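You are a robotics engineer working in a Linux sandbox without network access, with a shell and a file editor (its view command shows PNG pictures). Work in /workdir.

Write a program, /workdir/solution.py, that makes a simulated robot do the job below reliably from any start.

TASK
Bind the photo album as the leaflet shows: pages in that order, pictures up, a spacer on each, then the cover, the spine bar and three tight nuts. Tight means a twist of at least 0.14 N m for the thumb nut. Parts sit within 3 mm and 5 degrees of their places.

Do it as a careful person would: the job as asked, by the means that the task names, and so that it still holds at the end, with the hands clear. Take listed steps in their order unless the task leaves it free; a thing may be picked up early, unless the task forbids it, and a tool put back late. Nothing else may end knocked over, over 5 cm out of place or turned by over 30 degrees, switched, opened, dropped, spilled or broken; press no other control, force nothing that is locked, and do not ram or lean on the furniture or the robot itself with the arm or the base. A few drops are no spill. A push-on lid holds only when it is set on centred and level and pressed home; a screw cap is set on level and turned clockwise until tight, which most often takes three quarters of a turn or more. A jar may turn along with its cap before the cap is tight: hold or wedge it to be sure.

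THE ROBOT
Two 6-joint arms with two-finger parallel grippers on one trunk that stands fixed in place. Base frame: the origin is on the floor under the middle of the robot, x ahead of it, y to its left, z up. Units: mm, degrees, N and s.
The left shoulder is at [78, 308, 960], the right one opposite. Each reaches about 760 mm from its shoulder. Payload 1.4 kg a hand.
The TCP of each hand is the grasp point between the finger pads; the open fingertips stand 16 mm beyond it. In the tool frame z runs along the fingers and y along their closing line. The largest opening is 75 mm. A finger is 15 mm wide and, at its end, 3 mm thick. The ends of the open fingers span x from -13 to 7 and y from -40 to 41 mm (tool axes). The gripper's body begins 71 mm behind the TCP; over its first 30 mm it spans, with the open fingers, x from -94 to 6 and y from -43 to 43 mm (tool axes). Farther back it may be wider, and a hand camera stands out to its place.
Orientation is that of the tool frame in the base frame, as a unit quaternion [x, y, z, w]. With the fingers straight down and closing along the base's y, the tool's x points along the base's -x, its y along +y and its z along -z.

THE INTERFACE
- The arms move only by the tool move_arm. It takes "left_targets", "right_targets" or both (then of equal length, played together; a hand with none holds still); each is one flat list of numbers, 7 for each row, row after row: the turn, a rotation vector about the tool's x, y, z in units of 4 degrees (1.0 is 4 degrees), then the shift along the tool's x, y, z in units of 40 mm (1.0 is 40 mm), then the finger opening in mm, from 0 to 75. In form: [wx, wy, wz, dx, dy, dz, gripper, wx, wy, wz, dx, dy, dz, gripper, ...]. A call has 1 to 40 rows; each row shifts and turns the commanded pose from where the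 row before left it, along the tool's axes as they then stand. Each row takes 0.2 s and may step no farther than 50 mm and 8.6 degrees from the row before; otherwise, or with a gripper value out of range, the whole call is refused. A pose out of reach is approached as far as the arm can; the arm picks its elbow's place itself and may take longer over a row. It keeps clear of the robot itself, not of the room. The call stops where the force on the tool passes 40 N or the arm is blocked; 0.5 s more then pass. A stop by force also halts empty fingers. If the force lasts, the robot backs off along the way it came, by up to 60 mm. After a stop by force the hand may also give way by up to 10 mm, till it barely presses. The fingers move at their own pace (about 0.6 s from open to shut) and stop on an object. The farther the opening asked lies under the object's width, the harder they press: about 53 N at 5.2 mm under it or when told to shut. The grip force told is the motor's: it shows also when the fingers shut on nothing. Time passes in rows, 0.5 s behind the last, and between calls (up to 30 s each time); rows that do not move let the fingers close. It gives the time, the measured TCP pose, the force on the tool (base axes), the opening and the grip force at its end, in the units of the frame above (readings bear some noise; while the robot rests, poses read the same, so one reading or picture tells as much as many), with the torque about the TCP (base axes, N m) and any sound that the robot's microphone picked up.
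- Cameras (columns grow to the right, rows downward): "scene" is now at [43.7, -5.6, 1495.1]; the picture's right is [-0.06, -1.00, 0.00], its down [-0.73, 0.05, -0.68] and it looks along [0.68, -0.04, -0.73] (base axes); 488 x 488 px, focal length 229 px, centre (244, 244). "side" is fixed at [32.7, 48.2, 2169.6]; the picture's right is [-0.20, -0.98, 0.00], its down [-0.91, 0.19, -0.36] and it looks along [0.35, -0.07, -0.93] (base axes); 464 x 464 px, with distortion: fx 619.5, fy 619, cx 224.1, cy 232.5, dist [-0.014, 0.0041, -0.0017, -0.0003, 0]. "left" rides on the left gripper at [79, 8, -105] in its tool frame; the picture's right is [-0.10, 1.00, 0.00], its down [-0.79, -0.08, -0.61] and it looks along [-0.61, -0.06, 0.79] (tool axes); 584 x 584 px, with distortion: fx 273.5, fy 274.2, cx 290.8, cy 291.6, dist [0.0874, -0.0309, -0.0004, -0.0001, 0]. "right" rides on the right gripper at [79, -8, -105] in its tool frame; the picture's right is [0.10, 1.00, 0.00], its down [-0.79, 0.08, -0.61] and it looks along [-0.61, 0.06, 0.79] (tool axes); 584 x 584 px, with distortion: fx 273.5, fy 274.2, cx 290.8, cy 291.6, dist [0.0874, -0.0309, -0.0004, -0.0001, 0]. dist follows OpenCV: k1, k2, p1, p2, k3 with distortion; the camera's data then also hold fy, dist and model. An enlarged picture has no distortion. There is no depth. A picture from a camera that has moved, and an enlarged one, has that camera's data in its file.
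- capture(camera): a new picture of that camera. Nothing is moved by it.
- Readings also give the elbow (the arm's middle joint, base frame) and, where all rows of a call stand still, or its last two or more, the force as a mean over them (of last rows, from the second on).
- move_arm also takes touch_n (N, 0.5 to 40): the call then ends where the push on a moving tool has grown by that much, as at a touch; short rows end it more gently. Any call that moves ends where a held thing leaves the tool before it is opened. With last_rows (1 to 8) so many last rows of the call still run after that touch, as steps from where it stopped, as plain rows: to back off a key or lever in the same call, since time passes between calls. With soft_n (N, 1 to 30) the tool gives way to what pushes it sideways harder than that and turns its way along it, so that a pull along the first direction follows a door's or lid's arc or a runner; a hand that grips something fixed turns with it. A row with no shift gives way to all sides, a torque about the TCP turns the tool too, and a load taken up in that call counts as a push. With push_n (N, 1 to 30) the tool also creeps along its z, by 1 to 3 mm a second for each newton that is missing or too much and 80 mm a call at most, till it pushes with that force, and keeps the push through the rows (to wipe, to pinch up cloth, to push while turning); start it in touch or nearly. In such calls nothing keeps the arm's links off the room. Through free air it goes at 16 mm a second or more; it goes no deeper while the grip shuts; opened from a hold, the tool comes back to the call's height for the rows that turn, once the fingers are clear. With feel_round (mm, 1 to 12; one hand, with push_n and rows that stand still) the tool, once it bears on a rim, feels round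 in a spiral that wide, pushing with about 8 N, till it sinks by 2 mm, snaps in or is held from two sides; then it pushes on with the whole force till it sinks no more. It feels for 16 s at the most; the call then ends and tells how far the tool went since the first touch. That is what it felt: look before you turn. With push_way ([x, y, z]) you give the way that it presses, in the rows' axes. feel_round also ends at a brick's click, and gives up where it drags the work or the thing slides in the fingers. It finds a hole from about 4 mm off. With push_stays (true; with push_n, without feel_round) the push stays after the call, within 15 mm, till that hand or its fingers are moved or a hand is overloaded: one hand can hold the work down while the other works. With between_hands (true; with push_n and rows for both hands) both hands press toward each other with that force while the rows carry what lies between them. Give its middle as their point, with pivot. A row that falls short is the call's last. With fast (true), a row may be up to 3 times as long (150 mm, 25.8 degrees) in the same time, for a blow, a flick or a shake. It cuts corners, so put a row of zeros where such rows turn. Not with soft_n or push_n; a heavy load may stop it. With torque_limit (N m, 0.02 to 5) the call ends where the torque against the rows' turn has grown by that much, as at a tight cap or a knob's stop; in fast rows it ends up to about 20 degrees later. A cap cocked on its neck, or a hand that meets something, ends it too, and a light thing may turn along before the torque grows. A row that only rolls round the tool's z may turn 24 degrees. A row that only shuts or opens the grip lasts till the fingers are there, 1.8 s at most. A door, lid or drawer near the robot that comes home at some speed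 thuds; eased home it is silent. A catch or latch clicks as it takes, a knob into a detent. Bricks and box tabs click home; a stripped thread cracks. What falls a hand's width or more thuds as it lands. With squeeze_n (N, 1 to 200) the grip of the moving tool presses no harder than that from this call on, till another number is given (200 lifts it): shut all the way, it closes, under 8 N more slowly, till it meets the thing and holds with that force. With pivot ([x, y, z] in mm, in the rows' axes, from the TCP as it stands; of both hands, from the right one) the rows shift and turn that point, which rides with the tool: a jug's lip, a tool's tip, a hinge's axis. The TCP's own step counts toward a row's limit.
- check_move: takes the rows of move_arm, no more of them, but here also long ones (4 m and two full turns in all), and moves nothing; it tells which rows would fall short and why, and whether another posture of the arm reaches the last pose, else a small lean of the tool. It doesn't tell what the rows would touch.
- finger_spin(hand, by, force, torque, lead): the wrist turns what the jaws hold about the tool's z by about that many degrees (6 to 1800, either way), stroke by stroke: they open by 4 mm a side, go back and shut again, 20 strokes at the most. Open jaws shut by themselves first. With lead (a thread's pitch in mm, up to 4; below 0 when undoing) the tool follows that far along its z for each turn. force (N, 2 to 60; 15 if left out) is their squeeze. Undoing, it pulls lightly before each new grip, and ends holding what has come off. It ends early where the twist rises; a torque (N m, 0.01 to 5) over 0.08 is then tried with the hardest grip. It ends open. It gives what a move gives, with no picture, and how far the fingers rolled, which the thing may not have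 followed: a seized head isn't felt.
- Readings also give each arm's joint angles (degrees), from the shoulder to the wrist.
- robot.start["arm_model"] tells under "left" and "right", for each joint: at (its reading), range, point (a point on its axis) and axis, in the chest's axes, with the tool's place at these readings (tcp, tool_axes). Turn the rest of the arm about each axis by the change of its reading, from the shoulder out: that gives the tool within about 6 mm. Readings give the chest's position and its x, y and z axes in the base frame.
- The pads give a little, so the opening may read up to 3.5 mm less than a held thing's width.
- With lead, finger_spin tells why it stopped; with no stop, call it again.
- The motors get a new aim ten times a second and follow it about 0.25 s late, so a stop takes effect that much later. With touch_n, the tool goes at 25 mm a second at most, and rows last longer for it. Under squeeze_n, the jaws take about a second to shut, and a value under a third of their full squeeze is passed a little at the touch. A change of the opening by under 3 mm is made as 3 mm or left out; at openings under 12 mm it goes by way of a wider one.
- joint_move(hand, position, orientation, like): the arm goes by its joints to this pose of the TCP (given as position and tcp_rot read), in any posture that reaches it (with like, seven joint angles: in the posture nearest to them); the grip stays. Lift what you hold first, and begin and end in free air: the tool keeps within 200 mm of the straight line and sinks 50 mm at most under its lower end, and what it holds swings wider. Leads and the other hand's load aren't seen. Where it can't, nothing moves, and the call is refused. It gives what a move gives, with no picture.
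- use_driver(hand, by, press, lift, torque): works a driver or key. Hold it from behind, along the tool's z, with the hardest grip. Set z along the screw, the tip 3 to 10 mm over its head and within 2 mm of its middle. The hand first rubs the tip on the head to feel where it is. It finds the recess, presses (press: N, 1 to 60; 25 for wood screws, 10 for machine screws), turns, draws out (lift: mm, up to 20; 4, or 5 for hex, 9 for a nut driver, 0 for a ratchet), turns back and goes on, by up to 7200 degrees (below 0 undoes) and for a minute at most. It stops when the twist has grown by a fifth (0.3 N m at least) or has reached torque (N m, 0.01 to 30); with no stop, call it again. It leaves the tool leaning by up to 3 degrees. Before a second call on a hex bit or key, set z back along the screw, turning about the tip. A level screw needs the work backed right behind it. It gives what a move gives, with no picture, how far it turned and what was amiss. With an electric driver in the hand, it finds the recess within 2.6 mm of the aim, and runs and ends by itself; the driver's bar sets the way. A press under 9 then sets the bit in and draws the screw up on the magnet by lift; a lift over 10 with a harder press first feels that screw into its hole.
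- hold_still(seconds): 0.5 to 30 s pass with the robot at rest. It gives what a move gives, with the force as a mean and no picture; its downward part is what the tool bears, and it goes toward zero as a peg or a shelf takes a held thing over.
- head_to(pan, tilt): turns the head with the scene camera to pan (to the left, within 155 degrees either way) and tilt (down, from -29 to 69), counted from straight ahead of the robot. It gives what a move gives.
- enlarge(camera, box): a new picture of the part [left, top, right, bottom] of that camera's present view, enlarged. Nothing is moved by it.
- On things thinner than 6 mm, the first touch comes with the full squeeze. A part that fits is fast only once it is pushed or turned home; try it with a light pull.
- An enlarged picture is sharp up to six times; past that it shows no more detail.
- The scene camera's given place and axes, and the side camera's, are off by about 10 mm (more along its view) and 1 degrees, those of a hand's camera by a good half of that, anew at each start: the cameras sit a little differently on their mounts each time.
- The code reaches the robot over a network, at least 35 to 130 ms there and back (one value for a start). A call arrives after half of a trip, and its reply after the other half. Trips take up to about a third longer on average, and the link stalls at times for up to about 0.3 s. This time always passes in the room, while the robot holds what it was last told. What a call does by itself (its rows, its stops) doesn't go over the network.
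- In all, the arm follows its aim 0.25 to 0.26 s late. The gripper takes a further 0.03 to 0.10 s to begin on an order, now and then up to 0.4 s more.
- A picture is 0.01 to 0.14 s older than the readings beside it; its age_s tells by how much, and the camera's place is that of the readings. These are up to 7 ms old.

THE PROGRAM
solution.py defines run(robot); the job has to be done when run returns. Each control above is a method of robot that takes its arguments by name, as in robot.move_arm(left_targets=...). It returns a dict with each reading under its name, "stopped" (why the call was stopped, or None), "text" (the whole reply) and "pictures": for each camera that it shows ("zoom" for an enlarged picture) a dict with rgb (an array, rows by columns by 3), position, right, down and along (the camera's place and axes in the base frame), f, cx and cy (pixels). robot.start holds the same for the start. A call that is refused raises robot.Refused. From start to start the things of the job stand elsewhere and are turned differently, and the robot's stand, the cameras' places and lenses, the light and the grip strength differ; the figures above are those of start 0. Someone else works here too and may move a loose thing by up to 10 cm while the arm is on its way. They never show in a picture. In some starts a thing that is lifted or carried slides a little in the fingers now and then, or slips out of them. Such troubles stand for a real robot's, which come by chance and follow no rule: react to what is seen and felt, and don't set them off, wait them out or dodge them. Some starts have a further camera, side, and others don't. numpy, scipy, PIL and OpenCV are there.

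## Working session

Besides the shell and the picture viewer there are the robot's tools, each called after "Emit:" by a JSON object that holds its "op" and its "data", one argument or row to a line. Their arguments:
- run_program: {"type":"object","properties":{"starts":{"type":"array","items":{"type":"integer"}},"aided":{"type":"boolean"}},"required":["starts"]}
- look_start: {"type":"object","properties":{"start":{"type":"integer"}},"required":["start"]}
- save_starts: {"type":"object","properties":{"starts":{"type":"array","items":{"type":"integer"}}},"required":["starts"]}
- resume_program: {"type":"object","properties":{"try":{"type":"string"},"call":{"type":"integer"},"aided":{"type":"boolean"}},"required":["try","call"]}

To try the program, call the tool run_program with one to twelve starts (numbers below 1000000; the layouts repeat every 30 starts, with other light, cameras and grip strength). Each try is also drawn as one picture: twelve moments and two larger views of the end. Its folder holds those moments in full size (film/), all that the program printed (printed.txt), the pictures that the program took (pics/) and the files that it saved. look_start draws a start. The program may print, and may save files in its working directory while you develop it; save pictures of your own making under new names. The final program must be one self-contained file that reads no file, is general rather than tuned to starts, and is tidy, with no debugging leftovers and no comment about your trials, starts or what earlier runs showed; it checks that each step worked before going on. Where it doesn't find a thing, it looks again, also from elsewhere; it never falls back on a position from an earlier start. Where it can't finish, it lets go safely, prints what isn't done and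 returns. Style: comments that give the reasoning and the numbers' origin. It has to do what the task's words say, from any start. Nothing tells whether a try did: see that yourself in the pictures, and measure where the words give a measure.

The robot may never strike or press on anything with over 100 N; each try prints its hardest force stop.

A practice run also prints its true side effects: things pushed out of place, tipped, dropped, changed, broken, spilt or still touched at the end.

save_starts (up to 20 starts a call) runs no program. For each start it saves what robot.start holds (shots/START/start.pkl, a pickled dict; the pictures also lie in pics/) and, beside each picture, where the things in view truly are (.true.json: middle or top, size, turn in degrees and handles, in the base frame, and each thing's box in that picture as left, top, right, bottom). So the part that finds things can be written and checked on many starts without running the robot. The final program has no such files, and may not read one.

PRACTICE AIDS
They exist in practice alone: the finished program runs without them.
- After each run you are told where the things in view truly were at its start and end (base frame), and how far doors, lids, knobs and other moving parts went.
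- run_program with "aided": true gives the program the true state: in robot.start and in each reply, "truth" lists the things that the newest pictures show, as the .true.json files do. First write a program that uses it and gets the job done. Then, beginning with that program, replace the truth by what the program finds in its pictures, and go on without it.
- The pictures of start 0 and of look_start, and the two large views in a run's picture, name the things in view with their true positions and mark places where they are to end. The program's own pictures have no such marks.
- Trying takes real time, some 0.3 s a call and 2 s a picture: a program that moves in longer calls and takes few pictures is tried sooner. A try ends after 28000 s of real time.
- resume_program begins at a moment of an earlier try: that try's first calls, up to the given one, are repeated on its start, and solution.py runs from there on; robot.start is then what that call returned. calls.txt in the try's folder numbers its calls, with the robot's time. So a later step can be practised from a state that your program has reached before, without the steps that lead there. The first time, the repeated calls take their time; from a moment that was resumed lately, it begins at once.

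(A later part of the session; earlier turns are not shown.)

```bash
cd /workdir; cat src/c_vision.py
```

```text
# ---------------------------------------------------------------- pictures

class View:
    """One picture with its lens and the pose T that its camera is believed to have."""

    def __init__(self, picture, T):
        self.rgb = picture['rgb']
        self.f = np.array([picture['f'], picture.get('fy', picture['f'])], float)
        # The given centre counts from the picture's corner, arrays count from the first pixel's middle.
        self.c = np.array([picture['cx'], picture['cy']], float) - 0.5
        self.dist = np.asarray(picture.get('dist', np.zeros(5)), float)
        self.size = self.rgb.shape[0]
        self.T = T
        self.screens, self.balls = [], np.zeros((0, 4))      # the things and arms that may be in the way
        # On a logarithmic scale an edge is as strong in the shade as in the light.
        self.log = np.log(cv2.GaussianBlur(self.rgb.astype(np.float32), (0, 0), 0.7) + 12)

    @property
    def eye(self):
        return self.T[:3, 3]

    def bend(self, u):
        a, b = u[..., 0], u[..., 1]
        k1, k2, p1, p2, _ = self.dist
        r2 = np.minimum(a * a + b * b, 2.5)
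        k = 1 + k1 * r2 + k2 * r2 * r2
        return np.stack([a * k + 2 * p1 * a * b + p2 * (r2 + 2 * a * a),
                         b * k + p1 * (r2 + 2 * b * b) + 2 * p2 * a * b], -1)

    def px(self, X):
        x = apply(inv(self.T), X)
        return self.bend(x[..., :2] / np.maximum(x[..., 2:], 1e-3)) * self.f + self.c

    def ray(self, pixel):
        v = u = (np.asarray(pixel, float) - self.c) / self.f
        for _ in range(8):
            u = u + v - self.bend(u)
        return unit(np.concatenate([u, np.ones_like(u[..., :1])], -1) @ self.T[:3, :3].T)

    def on_level(self, pixel, z):
        d = self.ray(pixel)
        return self.eye + d * (z - self.eye[2]) / d[..., 2:]

    def shows(self, pixel, margin=0):
        return ((pixel >= margin) & (pixel <= self.size - 1 - margin)).all(-1)

    def colours(self, X):
        return sample(self.rgb, self.px(X)).astype(np.float32)


def sample(image, pixel):
    """Bilinear values of an image at an array of pixel positions."""
    flat = np.clip(pixel, -9, 9999).astype(np.float32).reshape(-1, 2)
    rows = np.resize(flat, (-(-len(flat) // 1024), 1024, 2))
    values = cv2.remap(image, rows, None, cv2.INTER_LINEAR, borderMode=cv2.BORDER_REPLICATE)
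    return values.reshape(-1, *image.shape[2:])[:len(flat)].reshape(*pixel.shape[:-1], *image.shape[2:])


class Shape:
    """A thing as the edges that a camera can see of it, and as boxes that hide what is behind."""

    def __init__(self):
        self.boxes, self.rods, self.rows = [], [], np.zeros((0, 12))

    def line(self, a, b, n1, n2=(0, 0, 0), step=2.0):
        """An edge between faces with the normals n1 and n2, or a line drawn on the face n1."""
        a, b = np.asarray(a, float), np.asarray(b, float)
        n = max(int(np.linalg.norm(b - a) / step), 1)
        points = a + np.outer((np.arange(n) + 0.5) / n, b - a)
        rest = np.r_[unit(b - a), n1, n2]
        self.rows = np.vstack([self.rows, np.c_[points, np.tile(rest, (n, 1))]])
        return self

    def ring(self, x, y, z, radius, n=16, lower=False):
        """A circle on a level face, or the lower rim of a cylinder, of which only the near half shows."""
        a = np.arange(n) * 2 * np.pi / n
        out = np.c_[np.cos(a), np.sin(a), np.zeros(n)]
        face = out if lower else np.tile([0, 0, 1.0], (n, 1))
        self.rows = np.vstack([self.rows, np.c_[(x, y, z) + radius * out, np.cross([0, 0, 1], out), face, 0 * out]])
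        return self

    def box(self, *spans, edges=True):
        spans = np.array(spans, float)
        self.boxes.append(spans)
        for k, i, j in itertools.product(range(3 * edges), (0, 1), (0, 1)):
            a, b = (k + 1) % 3, (k + 2) % 3
            ends = np.zeros((2, 3))
            ends[:, k], ends[:, a], ends[:, b] = spans[k], spans[a, i], spans[b, j]
            self.line(*ends, np.eye(3)[a] * (2 * i - 1), np.eye(3)[b] * (2 * j - 1))
        return self

    def rod(self, x, y, low, high, radius):
        self.rods.append((x, y, low, high, radius))
        return self

    @functools.cache
    def skin(self):
        """Points along the edges of the boxes, at most 20 mm apart."""
        points = []
        for spans in self.boxes:
            grid = np.array(list(itertools.product(*(np.linspace(a, b, int((b - a) / 20) + 2) for a, b in spans))))
            points.append(grid[(grid[..., None] == spans).any(2).sum(1) > 1])
        return np.vstack(points)

    def edges(self, T, eye):
        """Points and directions of the edges that face an eye, with the thing at pose T."""
        eye = apply(inv(T), eye)
        P, D, N1, N2 = np.split(self.rows, 4, axis=1)
        sight = unit(eye - P)
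        # An edge between two visible faces of one colour is too faint to be of use.
        facing = ((sight * N1).sum(1) > 0.02) != ((sight * N2).sum(1) > 0.02)
        P, D = [P[facing]], [D[facing]]
        for x, y, low, high, radius in self.rods:
            side = radius * unit([eye[1] - y, x - eye[0], 0])
            axis = np.array([[x, y, z] for z in np.arange(low + 0.75, high, 1.5)])
            P += [axis + side, axis - side]
            D += [np.tile([0, 0, 1.0], (2 * len(axis), 1))]
        return apply(T, np.vstack(P)), np.vstack(D) @ T[:3, :3].T


def hidden(points, eye, things, balls):
    """Which points lie behind a box of one of the things (shape, pose) or a ball (x, y, z, radius)."""
    behind = np.zeros(len(points), bool)
    for shape, T in things:
        P = apply(inv(T), points)
        D = apply(inv(T), eye) - P + 1e-9
        for spans in shape.boxes:
            # The boxes are shrunk a little, so that they don't hide their own edges.
            t0, t1 = (spans[:, 0] + 0.3 - P) / D, (spans[:, 1] - 0.3 - P) / D
            near, far = np.minimum(t0, t1).max(1), np.maximum(t0, t1).min(1)
            behind |= (near < far) & (far > 0) & (near < 1)
    centres = balls[:, :3] - eye
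    depth = unit(points - eye) @ centres.T
    pierced = (centres ** 2).sum(1) - depth ** 2 < balls[:, 3] ** 2
    between = (depth > 30) & (depth < np.linalg.norm(points - eye, axis=1)[:, None])
    return behind | (pierced & between).any(1)


def outline(view, things):
    """The edge points and directions of the things that a view should show."""
    P, D = map(np.vstack, zip(*(shape.edges(T, view.eye) for shape, T in things)))
    keep = view.shows(view.px(P), 4) & ((P - view.eye) @ view.T[:3, 2] > 20)
    P, D = P[keep], D[keep]
    # One point to a cell of 4 pixels, or far and crowded edges would outvote the near ones.
    keep = np.unique(view.px(P) // 4 @ (1, 1000), return_index=True)[1]
    P, D = P[keep], D[keep]
    keep = ~hidden(P, view.eye, [*things, *view.screens], view.balls)
    return P[keep], D[keep]


def probe(view, P, D, centre, spread):
    """Looks for edges along the normals of the predicted ones, as far as the pose is uncertain.

    Gives, for each point, how it moves along its normal with the six numbers of a motion about
    `centre`, and the offsets and weights of the edges found. The unit is the error to be expected
    of one edge point: 0.6 pixels for the picture and 0.15 mm for the model."""
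    u = view.px(P)
    along = unit(view.px(P + 0.1 * D) - u + 1e-9)
    normal = along[:, ::-1] * (1, -1)
    J = np.stack([((view.px(apply(motion(0.05 * e, centre), P)) - u) * normal).sum(1) / 0.05 for e in np.eye(6)], 1)
    reach = int(np.clip(2.5 * np.percentile(np.linalg.norm(J @ spread, axis=1), 75) + 3, 4, 70))
    step = 0.5 if reach <= 10 else 1.0
    at = np.arange(-reach - 1, reach + 1.01, step)
    grid = u[:, None] + at[:, None] * normal[:, None]
    profile = sum(sample(view.log, grid + k * along[:, None]) for k in (-1.5, 0, 1.5)) / 3
    slope = np.linalg.norm(np.gradient(profile, step, axis=1), axis=2) * view.shows(grid, 1)
    a, b, c = slope[:, :-2], slope[:, 1:-1], slope[:, 2:]
    peak = np.where((b > a) & (b >= c) & (a > 0) & (c > 0), b, 0)
    where = at[1:-1] + step * 0.5 * (a - c) / np.minimum(a - 2 * b + c, -1e-9)
    best = np.argsort(-peak, axis=1)[:, :8]
    # Grain gives slopes of about 0.02 a pixel, a clear edge 0.1 and more.
    peak = np.maximum(np.take_along_axis(peak, best, 1) - 0.025, 0)
    where = np.take_along_axis(where, best, 1) * (peak > 0)
    error = np.hypot(0.6, 0.15 * view.f[0] / np.linalg.norm(P - view.eye, axis=1))[:, None]
    return J / error, where / error, peak / (peak + 0.05)


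def settle(J, where, weight, x, pull, widths):
    """Draws the motion x to the edges near it, with a kernel that narrows; pull(x) is the prior."""
    for width in widths:
        near = weight * np.exp(-0.5 * ((where - (J @ x)[:, None]) / width) ** 2)
        share = near * weight
        share /= share.sum(1, keepdims=True) + 1e-9
        trust = near.max(1)
        # Neighbouring points err together: about eight of them count as one measurement.
        H = (J.T * trust) @ J / (8 * width ** 2)
        x = np.linalg.solve(H + pull[0], (J.T * trust) @ (share * where).sum(1) / (8 * width ** 2) + pull[0] @ pull[1])
    return x, trust, H


class Fit(NamedTuple):
    move: np.ndarray      # the rigid motion that brings the things onto their edges
    quality: float        # the share of the predicted edge points that were found, 0 to 1
    qualities: list       # the same for each view
    spread: np.ndarray    # the covariance of the motion's six numbers


def doubt(degrees, mm):
    """The covariance of a pose that is right within about so many degrees and millimetres."""
    return np.diag(np.r_[np.broadcast_to(degrees, 3), np.broadcast_to(mm, 3)] ** 2.0)


def align(views, things, centre, spread, rounds=1):
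    """Moves things as one rigid body onto the edges in the views; spread is the doubt about centre."""
    prior, root = np.linalg.inv(spread), np.linalg.cholesky(spread)
    random = np.random.default_rng(0)
    move, centre = np.eye(4), np.asarray(centre, float)
    for scale in [0.6 ** k for k in range(rounds)] + [0.15, 0]:
        moved, middle = [(shape, move @ T) for shape, T in things], apply(move, centre)
        outlines = [outline(view, moved) for view in views]
        if sum(len(P) for P, _ in outlines) < 12:
            return Fit(move, 0.0, [0.0] * len(views), spread)
        probes = [probe(view, P, D, middle, scale * root) for view, (P, D) in zip(views, outlines) if len(P)]
        J, where, weight = map(np.vstack, zip(*probes))
        pull = prior, offset(move @ shift(*centre), shift(*centre))
        width = max(scale * np.median(np.linalg.norm(J @ root, axis=1)) / 4, 1.5)
        starts = [np.zeros(6)]
        if scale > 0.15:
            # Repeated edges make false minima: try many motions and follow up the best of them.
            trials = random.normal(size=(4000, 6)) @ root.T * scale
            some = random.permutation(len(J))[:300]
            grid = np.arange(-40, 41) * width / 2
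            table = (weight[some, :, None] * np.exp(-0.5 * ((where[some, :, None] - grid) / width) ** 2)).max(1)
            cell = np.clip(np.rint(trials @ J[some].T * 2 / width).astype(int) + 40, 0, 80)
            starts += list(trials[np.argsort(-table[np.arange(len(some)), cell].sum(1))[:20]])
        widths = np.r_[np.geomspace(width, 1.0, 10), 1.0, 1.0]
        x, trust, H = max((settle(J, where, weight, x, pull, widths) for x in starts),
                          key=lambda r: r[1].sum() - 2 * (r[0] - pull[1]) @ prior @ (r[0] - pull[1]))
        move = motion(x, middle) @ move
    parts = np.split(trust, np.cumsum([len(P) for P, _ in outlines])[:-1])
    return Fit(move, trust.mean(), [p.sum() / max(len(p), 12) for p in parts], np.linalg.inv(H + prior))


def presence(views, things):
    """The share of the things' edge points that the views show just where they are predicted."""
    found = []
    for view in views:
        P, D = outline(view, things)
        if len(P):
            _, where, weight = probe(view, P, D, P[0], np.zeros((6, 6)))
            found += list((weight * np.exp(-0.5 * where ** 2)).max(1))
    return sum(found) / max(len(found), 12)


def carry(views, move):
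    """Corrects the pose of a camera's views; the arms, which are seen from it, go along."""
    for view in views:
        view.T = move @ view.T
        view.balls = np.c_[apply(move, view.balls[:, :3]), view.balls[:, 3]]


def level(z, low, high, pitch):
    """A grid of points on the level z; rows run along x and columns along y."""
    x, y = (np.arange(a, b, pitch) for a, b in zip(low, high))
    return np.stack([*np.meshgrid(x, y, indexing='ij'), np.full((len(x), len(y)), z)], -1)


def redraw(views, X):
    """The views as one map of a grid of points, and which of these they show."""
    image, inside = np.zeros(X.shape, np.float32), np.zeros(X.shape[:2], bool)
    for view in views:
        u = view.px(X)
        shown = view.shows(u) & ((X - view.eye) @ view.T[:3, 2] > 20)
        image[shown] = sample(view.log, u)[shown]
        inside |= shown
    return image, inside


def search(views, shape, z, low, high, headings, pitch=2.0):
    """Where a flat pattern of lines along x and y best fits the level z: (score, pose), best first."""
    image, inside = redraw(views, level(z, low, high, pitch))
    image = cv2.GaussianBlur(image, (0, 0), 1.0)
    inside = cv2.erode(inside.astype(np.uint8), np.ones((7, 7), np.uint8))
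    slopes = np.stack(np.gradient(image, axis=(0, 1)), -1) * inside[..., None, None]
    half = int(np.linalg.norm(shape.rows[:, :2], axis=1).max() / pitch) + 1
    scores = np.zeros((len(headings), *inside.shape), np.float32)
    for score, angle in zip(scores, headings):
        R = rot((0, 0, angle))[:2, :2].astype(np.float32)
        strength = np.linalg.norm(slopes @ R, axis=2)
        for k in (0, 1):
            edge = np.maximum(strength[..., k] - strength[..., 1 - k], 0)
            cells = np.rint(shape.rows[abs(shape.rows[:, 3 + k]) < 0.1, :2] @ R.T / pitch).astype(int) + half
            kernel = np.zeros((2 * half + 1,) * 2, np.float32)
            np.add.at(kernel, tuple(cells.T), 1 / len(shape.rows))
            score += cv2.filter2D(edge / (edge + 0.06), -1, kernel, borderType=cv2.BORDER_CONSTANT)
    best = scores.max(0)
    peaks = np.argwhere((best == ndimage.maximum_filter(best, 5)) & (best > 0.6 * best.max()))
    found = [(best[i, j], shift(low[0] + i * pitch, low[1] + j * pitch, z) @ turn(z=headings[scores[:, i, j].argmax()]))
             for i, j in peaks]
    return sorted(found, key=lambda item: -item[0])
```

```bash
cd /workdir; cat src/d_things.py src/e_arm.py
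```

```text
# ---------------------------------------------------------------- the things
# A part's frame has its origin under its middle hole, z up as in the finished album and x toward
# the spine. The jig's frame, at the foot of its middle post, is the world's. All sizes were
# measured in pictures taken from many sides.

X_AXIS, Y_AXIS, UP = np.eye(3)
POSTS = np.array([[0, -58.0, 0], [0, 0, 0], [0, 58.0, 0]])
TIP = 50.0            # height of the posts
TABLE = -40.0         # the jig holds the album's back 40 mm over the table
RAILS = -25.0         # top of the rails on which the strips lie
PAGE_TOPS = 108.0     # fore-edges of the pages that stand in their rack
SLOT_PITCH = 34.0


def jig_shape():
    """The wooden frame, the album's back in it, and the posts."""
    shape = Shape().box((-129, 20.5), (-94.5, 94.5), (-4.5, 0), edges=False)
    shape.box((-87, 20.5), (-94.5, 94.5), (TABLE, -1), edges=False)
    shape.line((20.6, -93, -0.35), (20.6, 93, -0.35), UP, X_AXIS)
    shape.line((11.5, -84, -0.3), (11.5, 84, -0.3), UP)
    shape.line((-128.8, -70, -4.4), (-128.8, 70, -4.4), -X_AXIS)
    for s in (-1, 1):
        shape.box((-136.8, -87), sorted((s * 72.8, s * 94.5)), (TABLE, -1), edges=False)
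        shape.line((-135, s * 94.65, -0.35), (19, s * 94.65, -0.35), UP, s * Y_AXIS)
        shape.line((-128, s * 85.5, -0.1), (10, s * 85.5, -0.1), UP)
        shape.line((-135, s * 94.8, -39), (19, s * 94.8, -39), s * Y_AXIS)
        shape.line((20, s * 94.6, -38), (20, s * 94.6, -2), s * Y_AXIS, X_AXIS)
        shape.line((-136.8, s * 94.3, -38), (-136.8, s * 94.3, -2), s * Y_AXIS, -X_AXIS)
        shape.line((-136.6, s * 72.8, -38), (-136.6, s * 72.8, -7), -s * Y_AXIS, -X_AXIS)
        shape.line((-136.8, s * 74, -39.2), (-136.8, s * 93, -39.2), -X_AXIS)
    for _, y, _ in POSTS:
        shape.rod(0, y, 0, TIP - 3, 2.75).box((-2, 2), (y - 2, y + 2), (0, TIP), edges=False)
    return shape


def part_shape(spine, leaf=0):
    """A strip with three holes, `spine` thick, with or without a leaf `leaf` thick on it."""
    shape = Shape().box((-129 if leaf else -11, 11), (-85, 85), (0, spine))
    if leaf > spine:
        shape.box((-129, -11.5), (-85, 85), (0, leaf), edges=False)
        shape.line((-129, -85, leaf), (-129, 85, leaf), UP, -X_AXIS)
        for s in (-1, 1):
            shape.line((-129, s * 85, leaf), (-11.5, s * 85, leaf), UP, s * Y_AXIS)
    for _, y, _ in POSTS:
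        shape.ring(0, y, spine, 3.0)
    return shape


def nut_shape():
    """A knurled head on a narrower collar."""
    shape = Shape().box((-7, 7), (-7, 7), (0, 14), edges=False).rod(0, 0, 4, 13, 9.8)
    shape.ring(0, 0, 13.85, 9.3, n=48).ring(0, 0, 13.85, 3.7, n=20).ring(0, 0, 3.9, 9.6, n=48, lower=True)
    return shape.ring(0, 0, 0, 6.6, n=32, lower=True)


def leaflet_shape():
    """A board with a grid of four by three panels; x runs to the reader's right and y up."""
    shape = Shape().box((-210, 210), (0, 300), (-4, 0))
    for x in np.linspace(-201.5, 201.5, 5):
        shape.line((x, 8, 0), (x, 270, 0), UP, step=4)
    for y in np.linspace(8, 270, 4):
        shape.line((-201.5, y, 0), (201.5, y, 0), UP, step=4)
    return shape


def flat_pattern(*rectangles):
    shape = Shape()
    for (x0, x1), (y0, y1) in rectangles:
        corners = [(x0, y0, 0), (x1, y0, 0), (x1, y1, 0), (x0, y1, 0)]
        for a, b in zip(corners, corners[1:] + corners[:1]):
            shape.line(a, b, UP)
    return shape


JIG, LEAFLET, NUT = jig_shape(), leaflet_shape(), nut_shape()
PROPPED = turn(y=30.6) @ axes(-X_AXIS, UP)      # the leaflet leans back
PANELS = np.array([(x, y, 0) for y in (183, 95.5, 8) for x in (-201.5, -100.75, 0, 100.75)])      # lower left corners
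SPACER, BAR, PAGE, COVER = part_shape(3), part_shape(6), part_shape(2, 5), part_shape(5, 5)
# The page rack's frame lies on the level of the pages' tops; its dividers end 80 mm lower.
PAGE_RACK = Shape().box((-100, 100), (-125, 125), (-148, -80), edges=False)
STANDING = shift(0, -2.5, -129) @ axes(Y_AXIS, -X_AXIS)
STRIP_RACK = Shape().box((-48, 48), (-150, 150), (TABLE, RAILS - 9), edges=False)
TABLE_TOP = Shape().box((-450, 450), (-900, 900), (TABLE - 40, TABLE), edges=False)
TRUNK = Shape().box((-200, 150), (-450, 450), (0, 845), edges=False).box((-60, 80), (-50, 50), (845, 1250), edges=False)


class Part:
    def __init__(self, name, shape, T):
        self.name, self.shape, self.T = name, shape, T
        self.in_hand = self.colour = None

    @property
    def thickness(self):
        return self.shape.boxes[0][2, 1]

    @property
    def thing(self):
        return self.shape, self.T

    @property
    def middle(self):
        return apply(self.T, self.shape.boxes[0].mean(1))


# ---------------------------------------------------------------- the arms

class Trouble(Exception):
    """A step that could not be done."""


JOINTS = [0, 1, 3, 4, 5, 6]      # the third of the seven readings belongs to no joint


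PLATE_EDGE = 155, 850            # x and z of the upper front edge of the plate that bears the arms
PARKED = np.array([-45.0, 5, 105, 78, 90, -45])      # joint angles that hold a hand high and aside


def leaning(angle):
    """The hand pointing down, and by an angle ahead along x, with its fingers closing along y."""
    return turn(y=-angle) @ axes(-UP, Y_AXIS)


class Chain:
    """The nominal kinematics of one arm, in the base frame."""

    def __init__(self, model, chest):
        self.at = np.array(model['at'])[JOINTS]
        self.low, self.high = np.array(model['range'], float)[JOINTS].T
        self.low[2] = 20      # the elbow is straight at 14 degrees and must not come near it
        self.points = apply(chest, np.array(model['point'])[JOINTS])
        self.axes = unit(np.array(model['axis'])[JOINTS]) @ chest[:3, :3].T
        self.tool = chest @ pose(Rotation.from_matrix(np.transpose(model['tool_axes'])).as_matrix(), model['tcp'])

    def links(self, q):
        """The tool's pose, and a point and the axis of each joint."""
        R, p, points, directions = np.eye(3), np.zeros(3), [], []
        for step, point, axis in zip(rot(self.axes * (q - self.at)[:, None]), self.points, self.axes):
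            points.append(R @ point + p)
            directions.append(R @ axis)
            R = R @ step
            p = points[-1] - R @ point
        return pose(R, p) @ self.tool, np.array(points), np.array(directions)

    def solve(self, T, q):
        """Joint angles near q that give the pose T, whatever their limits; None if there are none."""
        scale = np.array([3.0, 3, 3, 1, 1, 1])
        for _ in range(40):
            tool, points, directions = self.links(q)
            error = offset(tool, T) * scale
            if abs(error).max() < 0.02:
                return q
            J = twists(directions, points, tool[:3, 3]) * scale[:, None]
            step = np.linalg.solve(J.T @ J + 0.01 * np.eye(6), J.T @ error)
            q = q + step * min(1, 20 / abs(step).max())
        return None


def twists(directions, points, at):
    """How a pose at a place turns and shifts for one degree about each of these axes (columns)."""
    return np.vstack([directions.T, np.radians(np.cross(directions, at - points)).T])


def finger_shape(opening):
    """The outline of the fingers as their own camera sees it, in the tool frame."""
    shape = Shape()
    for s in (-1, 1):
        for a, b, normal in (((5.0, 3.7, 11.6), (5.8, 7.3, -11.9), X_AXIS),
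                             ((8.2, 6.7, -16.3), (9.6, 17.2, -43.5), X_AXIS),
                             ((6.7, 0.5, 13.2), (6.6, 2.5, 13.3), X_AXIS),
                             ((4.2, 0.25, 16.2), (-2.9, 0.2, 16.1), -s * Y_AXIS),
                             ((-9.2, -0.2, 13.2), (-51.7, 2.3, -35.5), -s * Y_AXIS)):
            shape.line(*((np.add(end, (0, opening / 2, 0)) * (1, s, 1)) for end in (a, b)), normal, step=0.7)
    return shape


@functools.lru_cache
def hand_balls(opening):
    """The hand as balls (x, y, z, radius) in the tool frame."""
    balls = []
    # Each finger is a wedge: at the depth z it reaches from x = far to 7 and is 2 r thick.
    for z, far, r in ((14, -7, 2), (10, -11, 2.2), (5, -16, 2.6), (0, -20, 3), (-6, -26, 3.5), (-13, -33, 4),
                      (-21, -42, 5.5), (-31, -55, 7.5), (-44, -80, 11), (-60, -94, 16)):
        for x in np.linspace(far + r, 7 - r, int((7 - far) / (1.6 * r)) + 1):
            balls += [(x, s * (opening / 2 + r), z, r) for s in (-1, 1)]
    balls += [(x, y, -84, 20) for x in np.linspace(-76, -12, 4) for y in np.linspace(-27, 27, 3)]      # the body
    balls += [(-44, 0, z, 36) for z in (-120, -145, -170)]                                            # its motor
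    balls += [(x, 0, -125, 12) for x in range(0, 80, 18)] + [(86, 0, -114, 24)]                       # the camera
    return np.array(balls)


class Arm:
    """One arm, moved in the world's frame by a model of where its hand truly is.

    The readings are the motors'; the hand lies some millimetres and degrees from them. The model
    has 28 numbers, which a Kalman filter learns from what the hand's camera sees: the pose of the
    arm's base (6), the joints' zeros (6), their sag under the hand's weight (3), the play of the
    first joint (1), the camera's seat (6), and a rest (6) that is forgotten as the hand travels."""

    BASE, ZEROS, SAG, PLAY, SEAT, REST = slice(0, 6), slice(6, 12), slice(12, 15), 15, slice(16, 22), slice(22, 28)
    # Means and spreads as found by fitting the model to several arms; the fourth joint errs most.
    MEAN = np.r_[np.zeros(6), 0, 0.5, 0, 2.0, 0, 0, 0, 0.5, 0.5, 0.12, np.zeros(12)]
    SPREAD = np.r_[1, 1, 1.2, 15, 12, 10, 0.7, 1, 1, 2.2, 1.7, 1, 0.3, 0.4, 0.4, 0.04,
                   0.4, 0.4, 0.4, 1, 1, 1, 0.15, 0.15, 0.15, 0.7, 0.7, 0.7]
    # How far (degrees) each joint stays behind its aim by friction; the first one's play is included.
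    SLACK = np.array([0.25, 0.25, 0.3, 0.3, 0.2, 0.15])

    def __init__(self, robot, side):
        start = robot.start
        self.robot, self.side, self.sign = robot, side, 1 if side == 'left' else -1
        self.chain = Chain(start['arm_model'][side], pose(np.transpose(start['chest axes']), start['chest position']))
        self.base = np.eye(4)
        self.state, self.spread = self.MEAN.copy(), np.diag(self.SPREAD ** 2)
        self.sense, self.trim, self.lag = np.zeros(6), np.zeros(6), 0.0
        self.grip, self.held = 75.0, None
        self.q = np.array(start[side + '_joint angles'])[JOINTS]
        self.read(start)
        self.aim, self.goal = self.reading, self.q
        self.mount = inv(self.reading) @ camera_pose(start['pictures'][side])

    # ---- the model

    def read(self, reply):
        self.reply = reply
        self.reading = pose(Rotation.from_quat(reply[self.side + '_tcp_rot']).as_matrix(), reply[self.side + '_position'])
        self.opening = reply[self.side + '_opening']
        self.force = np.array(reply[self.side + '_contact_force'])
        self.torque = np.array(reply[self.side + '_torque'])
        angles = np.array(reply[self.side + '_joint angles'])[JOINTS]
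        # The TCP's position is read more finely than the angles of the three large joints.
        tool, points, directions = self.chain.links(angles)
        J = twists(directions, points, tool[:3, 3]) / np.array([0.1, 0.1, 0.1, 0.2, 0.2, 0.2])[:, None]
        error = offset(tool, self.reading) / np.array([0.1, 0.1, 0.1, 0.2, 0.2, 0.2])
        self.arrive(angles + np.linalg.solve(J.T @ J + np.eye(6) / 0.06 ** 2, J.T @ error))

    def arrive(self, q):
        """Takes note that the motors have come to the angles q."""
        self.lag = np.clip(self.lag + (q[0] - self.q[0]) / max(self.state[self.PLAY], 0.03), -1, 1)
        keep = np.ones(28)
        keep[self.REST] = np.exp(-abs(q - self.q).max() / 12)
        self.state = self.state * keep
        self.spread = self.spread * np.outer(keep, keep) + np.diag((1 - keep ** 2) * self.SPREAD ** 2)
        self.q = q
        self.carry_load()

    def carry_load(self):
        if self.held:
            self.held.T = self.hand @ self.held.in_hand

    def loads(self, q):
        """The lever (100 mm) of the hand's weight about the second, fourth and fifth joint, as columns."""
        tool, points, directions = self.chain.links(q)
        lever = -np.cross(directions, apply(tool, (-25, 0, -85)) - points)[:, 2] / 100
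        return np.diag(lever - (0, 4, 0, 0, 0, 0))[:, [1, 3, 4]]

    def bends(self, q):
        return self.state[self.ZEROS] + self.loads(q) @ self.state[self.SAG]

    def mounted(self):
        """The pose of the nominal arm's base in the world, and that of the hand on its tool."""
        seat = self.state[self.SEAT]
        return self.base @ motion(self.state[self.BASE], self.chain.points[0]), pose(rot(seat[:3]), seat[3:])

    def links(self, q):
        base, seat = self.mounted()
        tool, points, directions = self.chain.links(q + self.bends(q))
        hand = base @ tool @ seat
        return motion(self.state[self.REST], hand[:3, 3]) @ hand, apply(base, points), directions @ base[:3, :3].T

    @property
    def angles(self):
        """The joint angles now, with the first joint's play taken out."""
        return self.q - np.eye(6)[0] * self.lag * self.state[self.PLAY]

    @property
    def hand(self):
        return self.links(self.angles)[0]

    def solve(self, T, seed=None):
        """The joint angles that bring the hand to the world pose T, or None."""
        seed = self.goal if seed is None else np.asarray(seed, float)
        base, seat = self.mounted()
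        q = self.chain.solve(inv(base) @ inv(motion(self.state[self.REST], T[:3, 3])) @ T @ inv(seat), seed)
        return None if q is None else q - self.bends(q - self.bends(q))

    def posture(self, T):
        """The joint angles for a world pose that keep farthest from the joints' limits."""
        seeds = [0, 50, 80, 20, 90, 0], [50, 60, 110, -60, 140, 90], [50, 60, 110, -60, 40, -90]
        return max((self.solve(T, seed) for seed in (self.goal, *seeds)), key=self.margin)

    def margin(self, q):
        """How far the arm is from the nearest of its limits, in degrees or in steps of 2 mm."""
        if q is None:
            return -99.0
        # The robot keeps its wrist, the hand's motor and the camera this far off its base plate.
        tool, points, _ = self.chain.links(q)
        places = np.vstack([points[3], apply(tool, [(-44, 0, -167), (86, 0, -114), (-94, 0, -75)])])
        room = np.linalg.norm(np.maximum(places[:, ::2] - PLATE_EDGE, 0), axis=1) - (63, 48, 36, 42)
        return min(*(q - self.chain.low), *(self.chain.high - q), *(room / 2))

    def sensitivity(self):
        """How the hand's pose changes with each number of the model."""
        hand, points, directions = self.links(self.angles)
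        at, R, B = hand[:3, 3], hand[:3, :3], self.base[:3, :3]
        J = twists(directions, points, at)
        return np.hstack([twists(B.T, points[:1], at), np.vstack([0 * B, B]), J, J @ self.loads(self.q),
                          -self.lag * J[:, :1], np.kron(np.eye(2), R), np.eye(6)])

    def doubt(self):
        J = self.sensitivity()
        return J @ self.spread @ J.T + doubt(0.05, 0.2)

    def learn(self, hand, spread):
        """Takes in that the hand was seen at this pose, with this doubt left."""
        before = self.doubt()
        gain = self.spread @ self.sensitivity().T @ np.linalg.inv(before)
        for _ in range(3):
            self.state = self.state + gain @ offset(self.hand, hand)
        after = np.linalg.inv(np.linalg.inv(before) + np.linalg.inv(spread + doubt(0.03, 0.1)))
        self.spread = self.spread - gain @ (before - after) @ gain.T
        self.carry_load()

    def balls(self, q=None, opening=None, seen_by_own=False):
        """The hand and the arm as balls in the world; the hand's camera doesn't hide its own view."""
        hand, points, directions = self.links(self.angles if q is None else q)
        own = hand_balls(round(self.opening if opening is None else opening))
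        own = own[own[:, 0] < 10] if seen_by_own else own
        arm = np.vstack([np.linspace(points[1], points[2], 5), np.linspace(points[2], points[3], 7),
                         points[4], points[4] + 0.7 * (points[4] - apply(hand, (-44, 0, -167)))])
        return np.vstack([np.c_[apply(hand, own[:, :3]), own[:, 3]], np.c_[arm, np.full(len(arm), 44.0)]])

    # ---- moving

    def follow(self, path, grip=None, pace=1.0, **options):
        """Moves through a list of joint angles; gives the reason of an early stop, or None.

        Each aim lies ahead of its goal by the joint's slack, on the side toward which it moves."""
        self.grip = self.grip if grip is None else float(grip)
        aims, last = [self.aim], self.goal
        for q in path:
            self.sense = np.clip(self.sense + (q - last) / 0.1, -1, 1)
            self.trim = self.trim * np.exp(-abs(q - last).max() / 25)
            lead = self.trim + self.sense * self.SLACK
            n, longest = 0, 1.0
            while longest >= 1:      # rows of at most 30 mm and 8 degrees
                n = int(n * longest) + 1
                poses = [self.chain.links(last + (q - last) * (i + 1) / n + lead)[0] for i in range(n)]
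                longest = max(max(np.divide(gap(a, b), (30, 8))) for a, b in zip(aims[-1:] + poses, poses)) / pace
            aims += poses
            last = q
        self.goal = last
        for k in range(1, len(aims), 40):
            steps = [inv(a) @ b for a, b in zip(aims[k - 1:k + 39], aims[k:k + 40])]
            rows = [float(v) for D in steps for v in (*rotvec(D[:3, :3]) / 4, *D[:3, 3] / 40, self.grip)]
            reply = self.robot.move_arm(**{self.side + '_targets': rows}, **options)
            if len(path) > 1 and not reply['stopped']:
                self.arrive(path[-2])
            self.read(reply)
            if reply['stopped']:
                log('STOPPED', self.side, reply['stopped'], self.force)  # dev
                self.aim, self.goal = self.reading, self.angles
                self.sense, self.trim = np.zeros(6), np.zeros(6)
                return reply['stopped']
        self.aim = aims[-1]
        return None

    def trace(self, poses, seed=None):
        """The joint angles along a list of world poses, or None where the arm cannot follow them."""
        path = [self.goal if seed is None else seed]
        for T in poses:
            path.append(self.solve(T, path[-1]))
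            if self.margin(path[-1]) < 0:
                return None
        return path[1:]

    def line(self, *corners, step=15.0, spin=5.0, **options):
        """Moves the hand along straight lines through these poses, at most `step` mm and `spin` degrees a row."""
        poses = []
        for A, B in itertools.pairwise([self.links(self.goal)[0], *corners]):
            n = int(max(np.divide(gap(A, B), (step, spin)))) + 1
            poses += [blend(A, B, (i + 1) / n) for i in range(n)]
        path = self.trace(poses)
        if path is None:
            raise Trouble(f'the {self.side} arm cannot reach far enough')
        return self.follow(path, **options)

    def rebase(self):
        """Lets the next move count from where the arm has come to, not from where it was sent."""
        self.trim = np.clip(self.trim + self.goal - self.angles, -1.2, 1.2)
        self.goal = self.angles

    def home_in(self, T, points=((0, 0, 0),), within=0.8, tries=5):
        """Corrects the hand by its readings until these points of it are that near their places."""
        for _ in range(tries):
            if np.linalg.norm(apply(self.hand, points) - apply(T, points), axis=1).max() < within:
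                break
            self.rebase()
            self.line(T)

    def refresh(self):
        """Reads the arm anew: it creeps a little after each move."""
        self.read(self.robot.hold_still(seconds=0.5))

    def take(self, part):
        self.held, part.in_hand = part, inv(self.hand) @ part.T

    def set_grip(self, opening, **options):
        self.follow([self.goal], grip=opening, **options)


def camera_pose(picture):
    R = np.transpose([picture['right'], picture['down'], picture['along']])
    return pose(Rotation.from_matrix(R).as_matrix(), picture['position'])
```

```bash
cd /workdir; cat src/f_bench.py src/g_survey.py
```

```text
# ---------------------------------------------------------------- the bench

class Camera:
    def __init__(self, robot, name):
        self.robot, self.name = robot, name
        self.lens = View(robot.start['pictures'][name], np.eye(4))

    def view(self, T, points=None, margin=15.0):
        """A new picture from the pose T; with points, enlarged to show them and `margin` mm around."""
        if points is None:
            return View(self.robot.capture(camera=self.name)['pictures'][self.name], T)
        size, points = self.lens.size, apply(inv(T), np.atleast_2d(points))
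        pad = (margin * self.lens.f[0] / np.linalg.norm(points, axis=1))[:, None]
        u = self.lens.px(points)
        low, high = np.clip((u - pad).min(0), 0, size), np.clip((u + pad).max(0), 0, size)
        half = max((high - low).max() / 2, size / 14)
        middle = np.clip((low + high) / 2, half, size - half)
        box = [float(v) for v in (*(middle - half), *(middle + half))]
        return View(self.robot.enlarge(camera=self.name, box=box)['pictures']['zoom'], T)


class Bench:
    """The robot and all that it knows of the things before it."""

    def __init__(self, robot):
        self.robot = robot
        self.left, self.right = self.arms = Arm(robot, 'left'), Arm(robot, 'right')
        self.cameras = {name: Camera(robot, name) for name in ('scene', 'left', 'right')}
        self.head = np.eye(4)      # the scene camera's pose; the head keeps still between surveys
        self.fixtures = {}         # what stays where it is, by name
        self.parts = []            # what is to be moved
        self.stack = []            # the parts that are on the posts, from the bottom up

    def other(self, arm):
        return self.right if arm is self.left else self.left

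    @property
    def height(self):
        """The top of the stack at the posts."""
        return sum(part.thickness for part in self.stack)

    def things(self, but=()):
        return [part.thing for part in (*self.fixtures.values(), *self.parts) if part not in but]

    # ---- looking

    def look(self, arm=None, points=None, margin=15.0):
        """A view of an arm's camera, or of the scene camera, that knows what may be in its way."""
        if arm:
            arm.refresh()
            view = self.cameras[arm.side].view(arm.hand @ arm.mount, points, margin)
        else:
            view = self.cameras['scene'].view(self.head, points, margin)
        view.screens = self.things()
        view.balls = np.vstack([one.balls(seen_by_own=one is arm) for one in self.arms])
        return view

    def fix(self, arm, view):
        """Learns from the jig in a view of the arm's camera where the hand truly is."""
        hand, spread = arm.hand, arm.doubt()
        fit = align([view], [self.fixtures['jig'].thing], hand[:3, 3], spread, rounds=1 + 2 * (spread[0, 0] > 1))
        log('  fix', arm.side, round(fit.quality, 2), offset(hand, inv(fit.move) @ hand), np.diag(fit.spread) ** .5)  # dev
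        dump('fix', view, [(JIG, fit.move)])  # dev
        if fit.quality > 0.4:
            arm.learn(inv(fit.move) @ hand, fit.spread)
            carry([view], arm.hand @ inv(hand))
            view.screens = self.things()
        return fit.quality > 0.4

    def locate(self, views, parts, spread, centre=None, rounds=1):
        """Corrects the poses of parts, as one rigid body, if the views show them; gives the fit's quality."""
        for view in views:
            view.screens = self.things(but=parts)
        centre = np.mean([part.middle for part in parts], 0) if centre is None else centre
        fit = align(views, [part.thing for part in parts], centre, spread, rounds)
        log('  locate', parts[0].name, np.array(fit.qualities), offset(shift(*centre), fit.move @ shift(*centre)), np.diag(fit.spread) ** .5)  # dev
        for view in views: dump('loc', view, [(p.shape, fit.move @ p.T) for p in parts])  # dev
        if fit.quality > 0.4:
            for part in parts:
                part.T = fit.move @ part.T
            for arm in self.arms:
                if arm.held in parts:
                    arm.take(arm.held)
        return fit.quality

    # ---- moving

    def surroundings(self, arm, but=()):
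        """Gives a function that tells how far the arm, at given joint angles, keeps from everything."""
        boxes = [(inv(T), spans) for shape, T in self.things([arm.held, *but]) for spans in shape.boxes]
        frames, spans = map(np.array, zip(*boxes))
        other = self.other(arm).balls()
        load = apply(arm.held.in_hand, arm.held.shape.skin()) if arm.held not in (None, *but) else np.zeros((0, 3))

        def clearance(q, opening=None):
            balls = np.vstack([arm.balls(q, opening), np.c_[apply(arm.links(q)[0], load), np.ones(len(load))]])
            P = balls[:, :3] @ frames[:, :3, :3].transpose(0, 2, 1) + frames[:, None, :3, 3]
            outside = np.maximum(spans[:, None, :, 0] - P, P - spans[:, None, :, 1])
            to_boxes = np.linalg.norm(np.maximum(outside, 0), axis=2) + np.minimum(outside.max(2), 0)
            to_arm = cdist(other[:, :3], balls[:, :3]) - other[:, 3:] - 10
            return (np.minimum(to_boxes.min(0), to_arm.min(0)) - balls[:, 3]).min()

        return clearance

    def route(self, arm, goal):
        """A short path of joint angles to a goal that keeps 25 mm from everything, except near its ends."""
        clearance = self.surroundings(arm)
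        ends = [(q, clearance(q)) for q in (arm.goal, goal)]

        def distance(a, b):      # roughly how far any point of the hand travels, in mm
            return np.linalg.norm((a - b) * (9, 9, 7, 4, 4, 2.5))

        def spare(q):
            return clearance(q) - min(25, *(c - 1 + 0.1 * distance(q, end) for end, c in ends))

        def free(a, b):
            s = 0.0
            while s < 1:
                room = spare(a + s * (b - a))
                if room < 0:
                    return False
                s += max(room, 8) / max(distance(a, b), 1)
            return True

        random = np.random.default_rng(0)
        low, high = arm.chain.low + 4, arm.chain.high - 4
        paths = [[arm.goal, goal]]
        for _ in range(1500):
            shares = np.sort(random.uniform(size=random.integers(1, 3)))
            vias = [arm.goal + s * (goal - arm.goal) + random.normal(size=6) * random.uniform(3, 30) for s in shares]
            paths.append([arm.goal, *np.clip(vias, low, high), goal])
        for path in sorted(paths, key=lambda path: sum(map(distance, path, path[1:]))):
            if all(spare(q) > 0 for q in path[1:-1]) and all(map(free, path, path[1:])):
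                return path[1:]
        raise Trouble(f'the {arm.side} arm finds no free way')

    def travel(self, arm, goal, **options):
        """Brings the hand round all things to a pose, or the arm to given joint angles."""
        goal = arm.posture(goal) if np.ndim(goal) == 2 else np.asarray(goal, float)
        if arm.margin(goal) < 0:
            raise Trouble(f'the {arm.side} arm cannot reach far enough')
        if arm.follow(self.route(arm, goal), **options):
            raise Trouble(f'the {arm.side} arm was stopped on its way')

    def park(self, arm):
        """Takes an arm out of the scene camera's view of the table."""
        self.travel(arm, PARKED)


# ---------------------------------------------------------------- the survey

def find_jig(bench, pan, tilt):
    """Turns the head and founds the world's frame on the jig; gives the views of the table, or None."""
    bench.robot.head_to(pan=pan, tilt=tilt)
    camera, claimed = bench.cameras['scene'], camera_pose(bench.robot.capture(camera='scene')['pictures']['scene'])
    tiles = [camera.view(claimed, (410, y, 750), 270) for y in (-360, 40, 440)]
    pattern = flat_pattern(((-130, 11.5), (-85.5, 85.5)), ((-137, 20.6), (-94.6, 94.6)))
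    # The jig's top is sought on several levels round that of a work table, 780 mm over the floor.
    found = [search(tiles, pattern, z, (250, -350), (750, 350), np.arange(-20, 21, 2.0))[0] for z in range(740, 821, 20)]
    head = inv(max(found, key=lambda item: item[0])[1]) @ claimed
    view = camera.view(head, JIG.skin())
    fit = align([view], [(JIG, np.eye(4))], (-60, 0, 0), doubt(1.2, (12, 6, 15)), rounds=2)
    log('jig', [round(float(f[0]), 2) for f in found], round(fit.quality, 2))  # dev
    if fit.quality < 0.55:
        return None
    bench.head = inv(fit.move) @ head
    carry(tiles, bench.head @ inv(claimed))
    # The robot stands level as the jig does; only the camera's claimed place and heading are used.
    base = pose(p=bench.head[:3, 3]) @ turn(z=heading(bench.head @ inv(claimed))) @ pose(p=-claimed[:3, 3])
    for arm in bench.arms:
        arm.base = base
    bench.fixtures = {name: Part(name, shape, T) for name, shape, T in (
        ('jig', JIG, np.eye(4)), ('table', TABLE_TOP, np.eye(4)), ('trunk', TRUNK, base))}
    return tiles


def tint(view, points):
    """The mean colour of a view at these points, on a logarithmic scale."""
    return np.median(sample(view.log, view.px(points)), axis=0)


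def find_strips(bench, tiles):
    """The six spacers and the spine bar on their rails, or None."""
    def pierced(T):      # the gaps between the strips have their outline too, but no holes
        view = max(tiles, key=lambda view: -abs(view.px(T[:3, 3]) - view.size / 2).max())
        holes = apply(T, POSTS)
        return np.linalg.norm(tint(view, holes) - tint(view, np.vstack([holes + d * T[:3, 1] for d in (-8, 8)])))

    found = search(tiles, flat_pattern(((-11, 11), (-85, 85))), RAILS + 3, (-300, 100), (150, 650), np.arange(-120, -59, 2.0))
    poses = []
    for _, T in sorted(found[:30], key=lambda item: -item[0] * min(pierced(item[1]), 0.5)):
        if len(poses) < 7 and all(gap(T, other)[0] > 30 for other in poses):
            poses.append(T)
    strips = [Part('spacer', SPACER, T @ shift(z=-3)) for T in sorted(poses, key=lambda T: T[1, 3])]
    view = bench.look(points=np.vstack([apply(strip.T, SPACER.skin()) for strip in strips]))
    # Brass is far poorer in blue than the spacers' card.
    bar = max(strips, key=lambda strip: tint(view, apply(strip.T, POSTS / 2 + (5, 0, 3))) @ (1, 0, -1))
    bar.name, bar.shape = 'spine bar', BAR
    if len(strips) < 7 or min(bench.locate([view], [strip], doubt((0.1, 0.1, 1), (2, 2, 0.2))) for strip in strips) < 0.4:
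        return None
    middle = np.mean([strip.middle for strip in strips], 0)
    bench.fixtures['rails'] = Part('rails', STRIP_RACK, shift(*middle[:2]) @ turn(z=heading(bar.T) + 90))
    return strips


def find_sheets(bench, tiles):
    """The seven sheets that stand in their rack, each with the colour of its upper edge, or None."""
    slots = [shift(y=k * SLOT_PITCH) for k in range(-3, 4)]
    comb = flat_pattern(*[((-85, 85), (slot[1, 3] - 2.5, slot[1, 3] + 2.5)) for slot in slots])
    found = search(tiles, comb, PAGE_TOPS, (-300, -600), (150, -100), np.arange(-30, 31, 2.0))
    view = bench.look(points=apply(found[0][1], PAGE_RACK.skin() * (1, 1.3, 1) + (0, 0, 50)), margin=40)
    # The comb fits nearly as well one slot aside, but then one of its sheets is not there.
    racks = []
    for _, T in found[:3]:
        bench.parts = [Part('page', PAGE, T @ slot @ STANDING) for slot in slots]
        bench.locate([view], bench.parts, doubt((0.3, 0.3, 1), (3, 3, 0.5)))
        qualities = [bench.locate([view], [sheet], doubt((1, 0.1, 0.3), (1, 1, 0.2))) for sheet in bench.parts]
        racks.append((min(qualities), T, bench.parts))
    quality, rack, sheets = max(racks, key=lambda item: item[0])
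    if quality < 0.35:
        return None
    bench.fixtures['rack'] = Part('rack', PAGE_RACK, rack)
    for sheet in sheets:
        sheet.colour = tint(view, apply(sheet.T, np.linspace((-126, -80, 5), (-126, 80, 5), 40)))
    cover = min(sheets, key=lambda sheet: sheet.colour.mean())
    cover.name, cover.shape = 'cover', COVER
    log([(s.name, s.colour) for s in sheets])  # dev
    dump('rack', view, [s.thing for s in sheets])  # dev
    return sheets


def find_nuts(bench, tiles):
    """All that looks like a nut on the table, the most like one first."""
    X = level(TABLE + 10, (-334, -600), (150, 620), 2.0)
    image, shown = redraw(tiles, X)
    arms = np.vstack([arm.balls() for arm in bench.arms])
    covered = hidden(X.reshape(-1, 3), tiles[0].eye, bench.things(), arms).reshape(shown.shape)
    shown &= ~ndimage.binary_dilation(covered)
    # In green less blue, wood lies 0.5 over the table and brass, even in the shade, 0.7 to 1.5.
    yellow = image @ (0, 1, -1)
    brass = np.clip((yellow - np.median(yellow[shown])) / 0.4 - 1, 0, 1) * shown
    score = ndimage.gaussian_filter(brass, 2.5) - 2 * ndimage.gaussian_filter(brass, 10)
    peaks = np.argwhere((score == ndimage.maximum_filter(score, 9)) & (score > 0.15))
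    log('nuts', [(X[tuple(p)][:2], round(score[tuple(p)], 2)) for p in sorted(peaks, key=lambda p: -score[tuple(p)])])  # dev
    return [Part('nut', NUT, shift(*X[i, j, :2], TABLE)) for i, j in sorted(peaks, key=lambda p: -score[tuple(p)])]


def read_leaflet(bench, pages):
    """The pages in the order of the leaflet's steps, or None."""
    def on_panels(*points):
        return PANELS[:, None] + np.c_[points, np.zeros(len(points))]

    drawn, blank = on_panels((25, 40), (50, 48), (75, 38), (50, 22)), on_panels((5, 55), (8, 10), (95, 10), (96, 60))
    view = bench.look(points=[(x, y, z) for x, z in ((40, TABLE), (380, 230)) for y in (-380, 380)], margin=0)
    light = cv2.GaussianBlur(view.log.mean(2), (0, 0), 1.5)
    # The leaflet stands where each of its twelve drawings is darker than the paper round it.
    places = np.array(list(itertools.product(range(30, 300, 6), range(-250, 251, 6), [TABLE + 2])))
    found = []
    for angle in range(-30, 31, 2):
        dark, bright = (sample(light, view.px(apply(turn(z=angle) @ PROPPED, points) + places[:, None, None]))
                        for points in (drawn, blank))
        score = np.tanh(3 * (bright.min(2) - dark.mean(2))).mean(1)
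        found.append((score.max(), shift(*places[score.argmax()]) @ turn(z=angle) @ PROPPED))
    score, T = max(found, key=lambda item: item[0])
    leaflet = bench.fixtures['leaflet'] = Part('leaflet', LEAFLET, T)
    view = bench.look(points=apply(T, LEAFLET.skin()))
    if score < 0.5 or bench.locate([view], [leaflet], doubt((0.2, 0.5, 1.5), (4, 4, 0.5)), rounds=2) < 0.4:
        return None
    # Steps 2 to 7 each add a page, whose colour shows left and right of its photo.
    rims = on_panels(*np.linspace((17.5, 38), (25, 49.5), 8), *np.linspace((75, 33), (82, 44), 8))
    printed = [tint(view, apply(leaflet.T, rims[k])) - tint(view, apply(leaflet.T, blank[k])) for k in range(1, 7)]

    def hues(colours):      # free of brightness and of the light's own colour
        colours = np.array(colours) - np.mean(colours, axis=0)
        colours -= colours.mean(1, keepdims=True)
        return colours / colours.std()

    misfit = cdist(hues(printed), hues([page.colour for page in pages]))
    steps, order = linear_sum_assignment(misfit ** 2)
    log('leaflet', round(score, 2), leaflet.T[:3, 3], round(heading(leaflet.T)) + 90, order, misfit[steps, order], np.sort(misfit, 1)[:, 1])  # dev
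    return [pages[k] for k in order] if misfit[steps, order].max() < 1 else None


def survey(bench):
    """Finds the jig and the parts, and gives these in the order in which they go on the posts."""
    for arm in bench.arms:
        arm.follow([PARKED])
    for pan, tilt in ((0, 55), (12, 48), (-12, 60)):
        bench.parts = []
        tiles = find_jig(bench, pan, tilt)
        strips = tiles and find_strips(bench, tiles)
        sheets = strips and find_sheets(bench, tiles)
        pages = sheets and read_leaflet(bench, [sheet for sheet in sheets if sheet.shape is PAGE])
        if pages:
            bench.parts = strips + sheets
            spacers = [strip for strip in strips if strip.shape is SPACER]
            last = [part for shape in (COVER, BAR) for part in bench.parts if part.shape is shape]
            return [*itertools.chain(*zip(pages, spacers)), *last]
    raise Trouble('the jig, the parts or the leaflet cannot be made out')


def calibrate(bench, arm):
    """Measures how the camera sits on the hand, and begins to learn the arm's errors on the jig."""
    fingers, seats = finger_shape(arm.opening), []
    for k, (lean, swing, at) in enumerate(((25, 10, (-130, 30, 170)), (35, 60, (-60, 110, 130)), (40, 25, (-150, 40, 110)))):
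        bench.travel(arm, shift(at[0], at[1] * arm.sign, at[2]) @ turn(z=-swing * arm.sign) @ leaning(lean))
        view = bench.look(arm, apply(arm.hand, (0, 0, -10)), margin=55)
        view.T, view.screens, view.balls = arm.mount, [], view.balls[:0]
        seats.append(view)
        if k == 0:
            fit = align(seats, [(fingers, np.eye(4))], arm.mount[:3, 3], doubt(0.6, 6), rounds=2)
            log('mount', arm.side, round(fit.quality, 2), offset(arm.mount, inv(fit.move) @ arm.mount))  # dev
            dump('fingers', view, [(fingers, fit.move)])  # dev
            arm.mount = inv(fit.move) @ arm.mount
        bench.fix(arm, bench.look(arm, JIG.skin(), margin=50 if k == 0 else 20))
```

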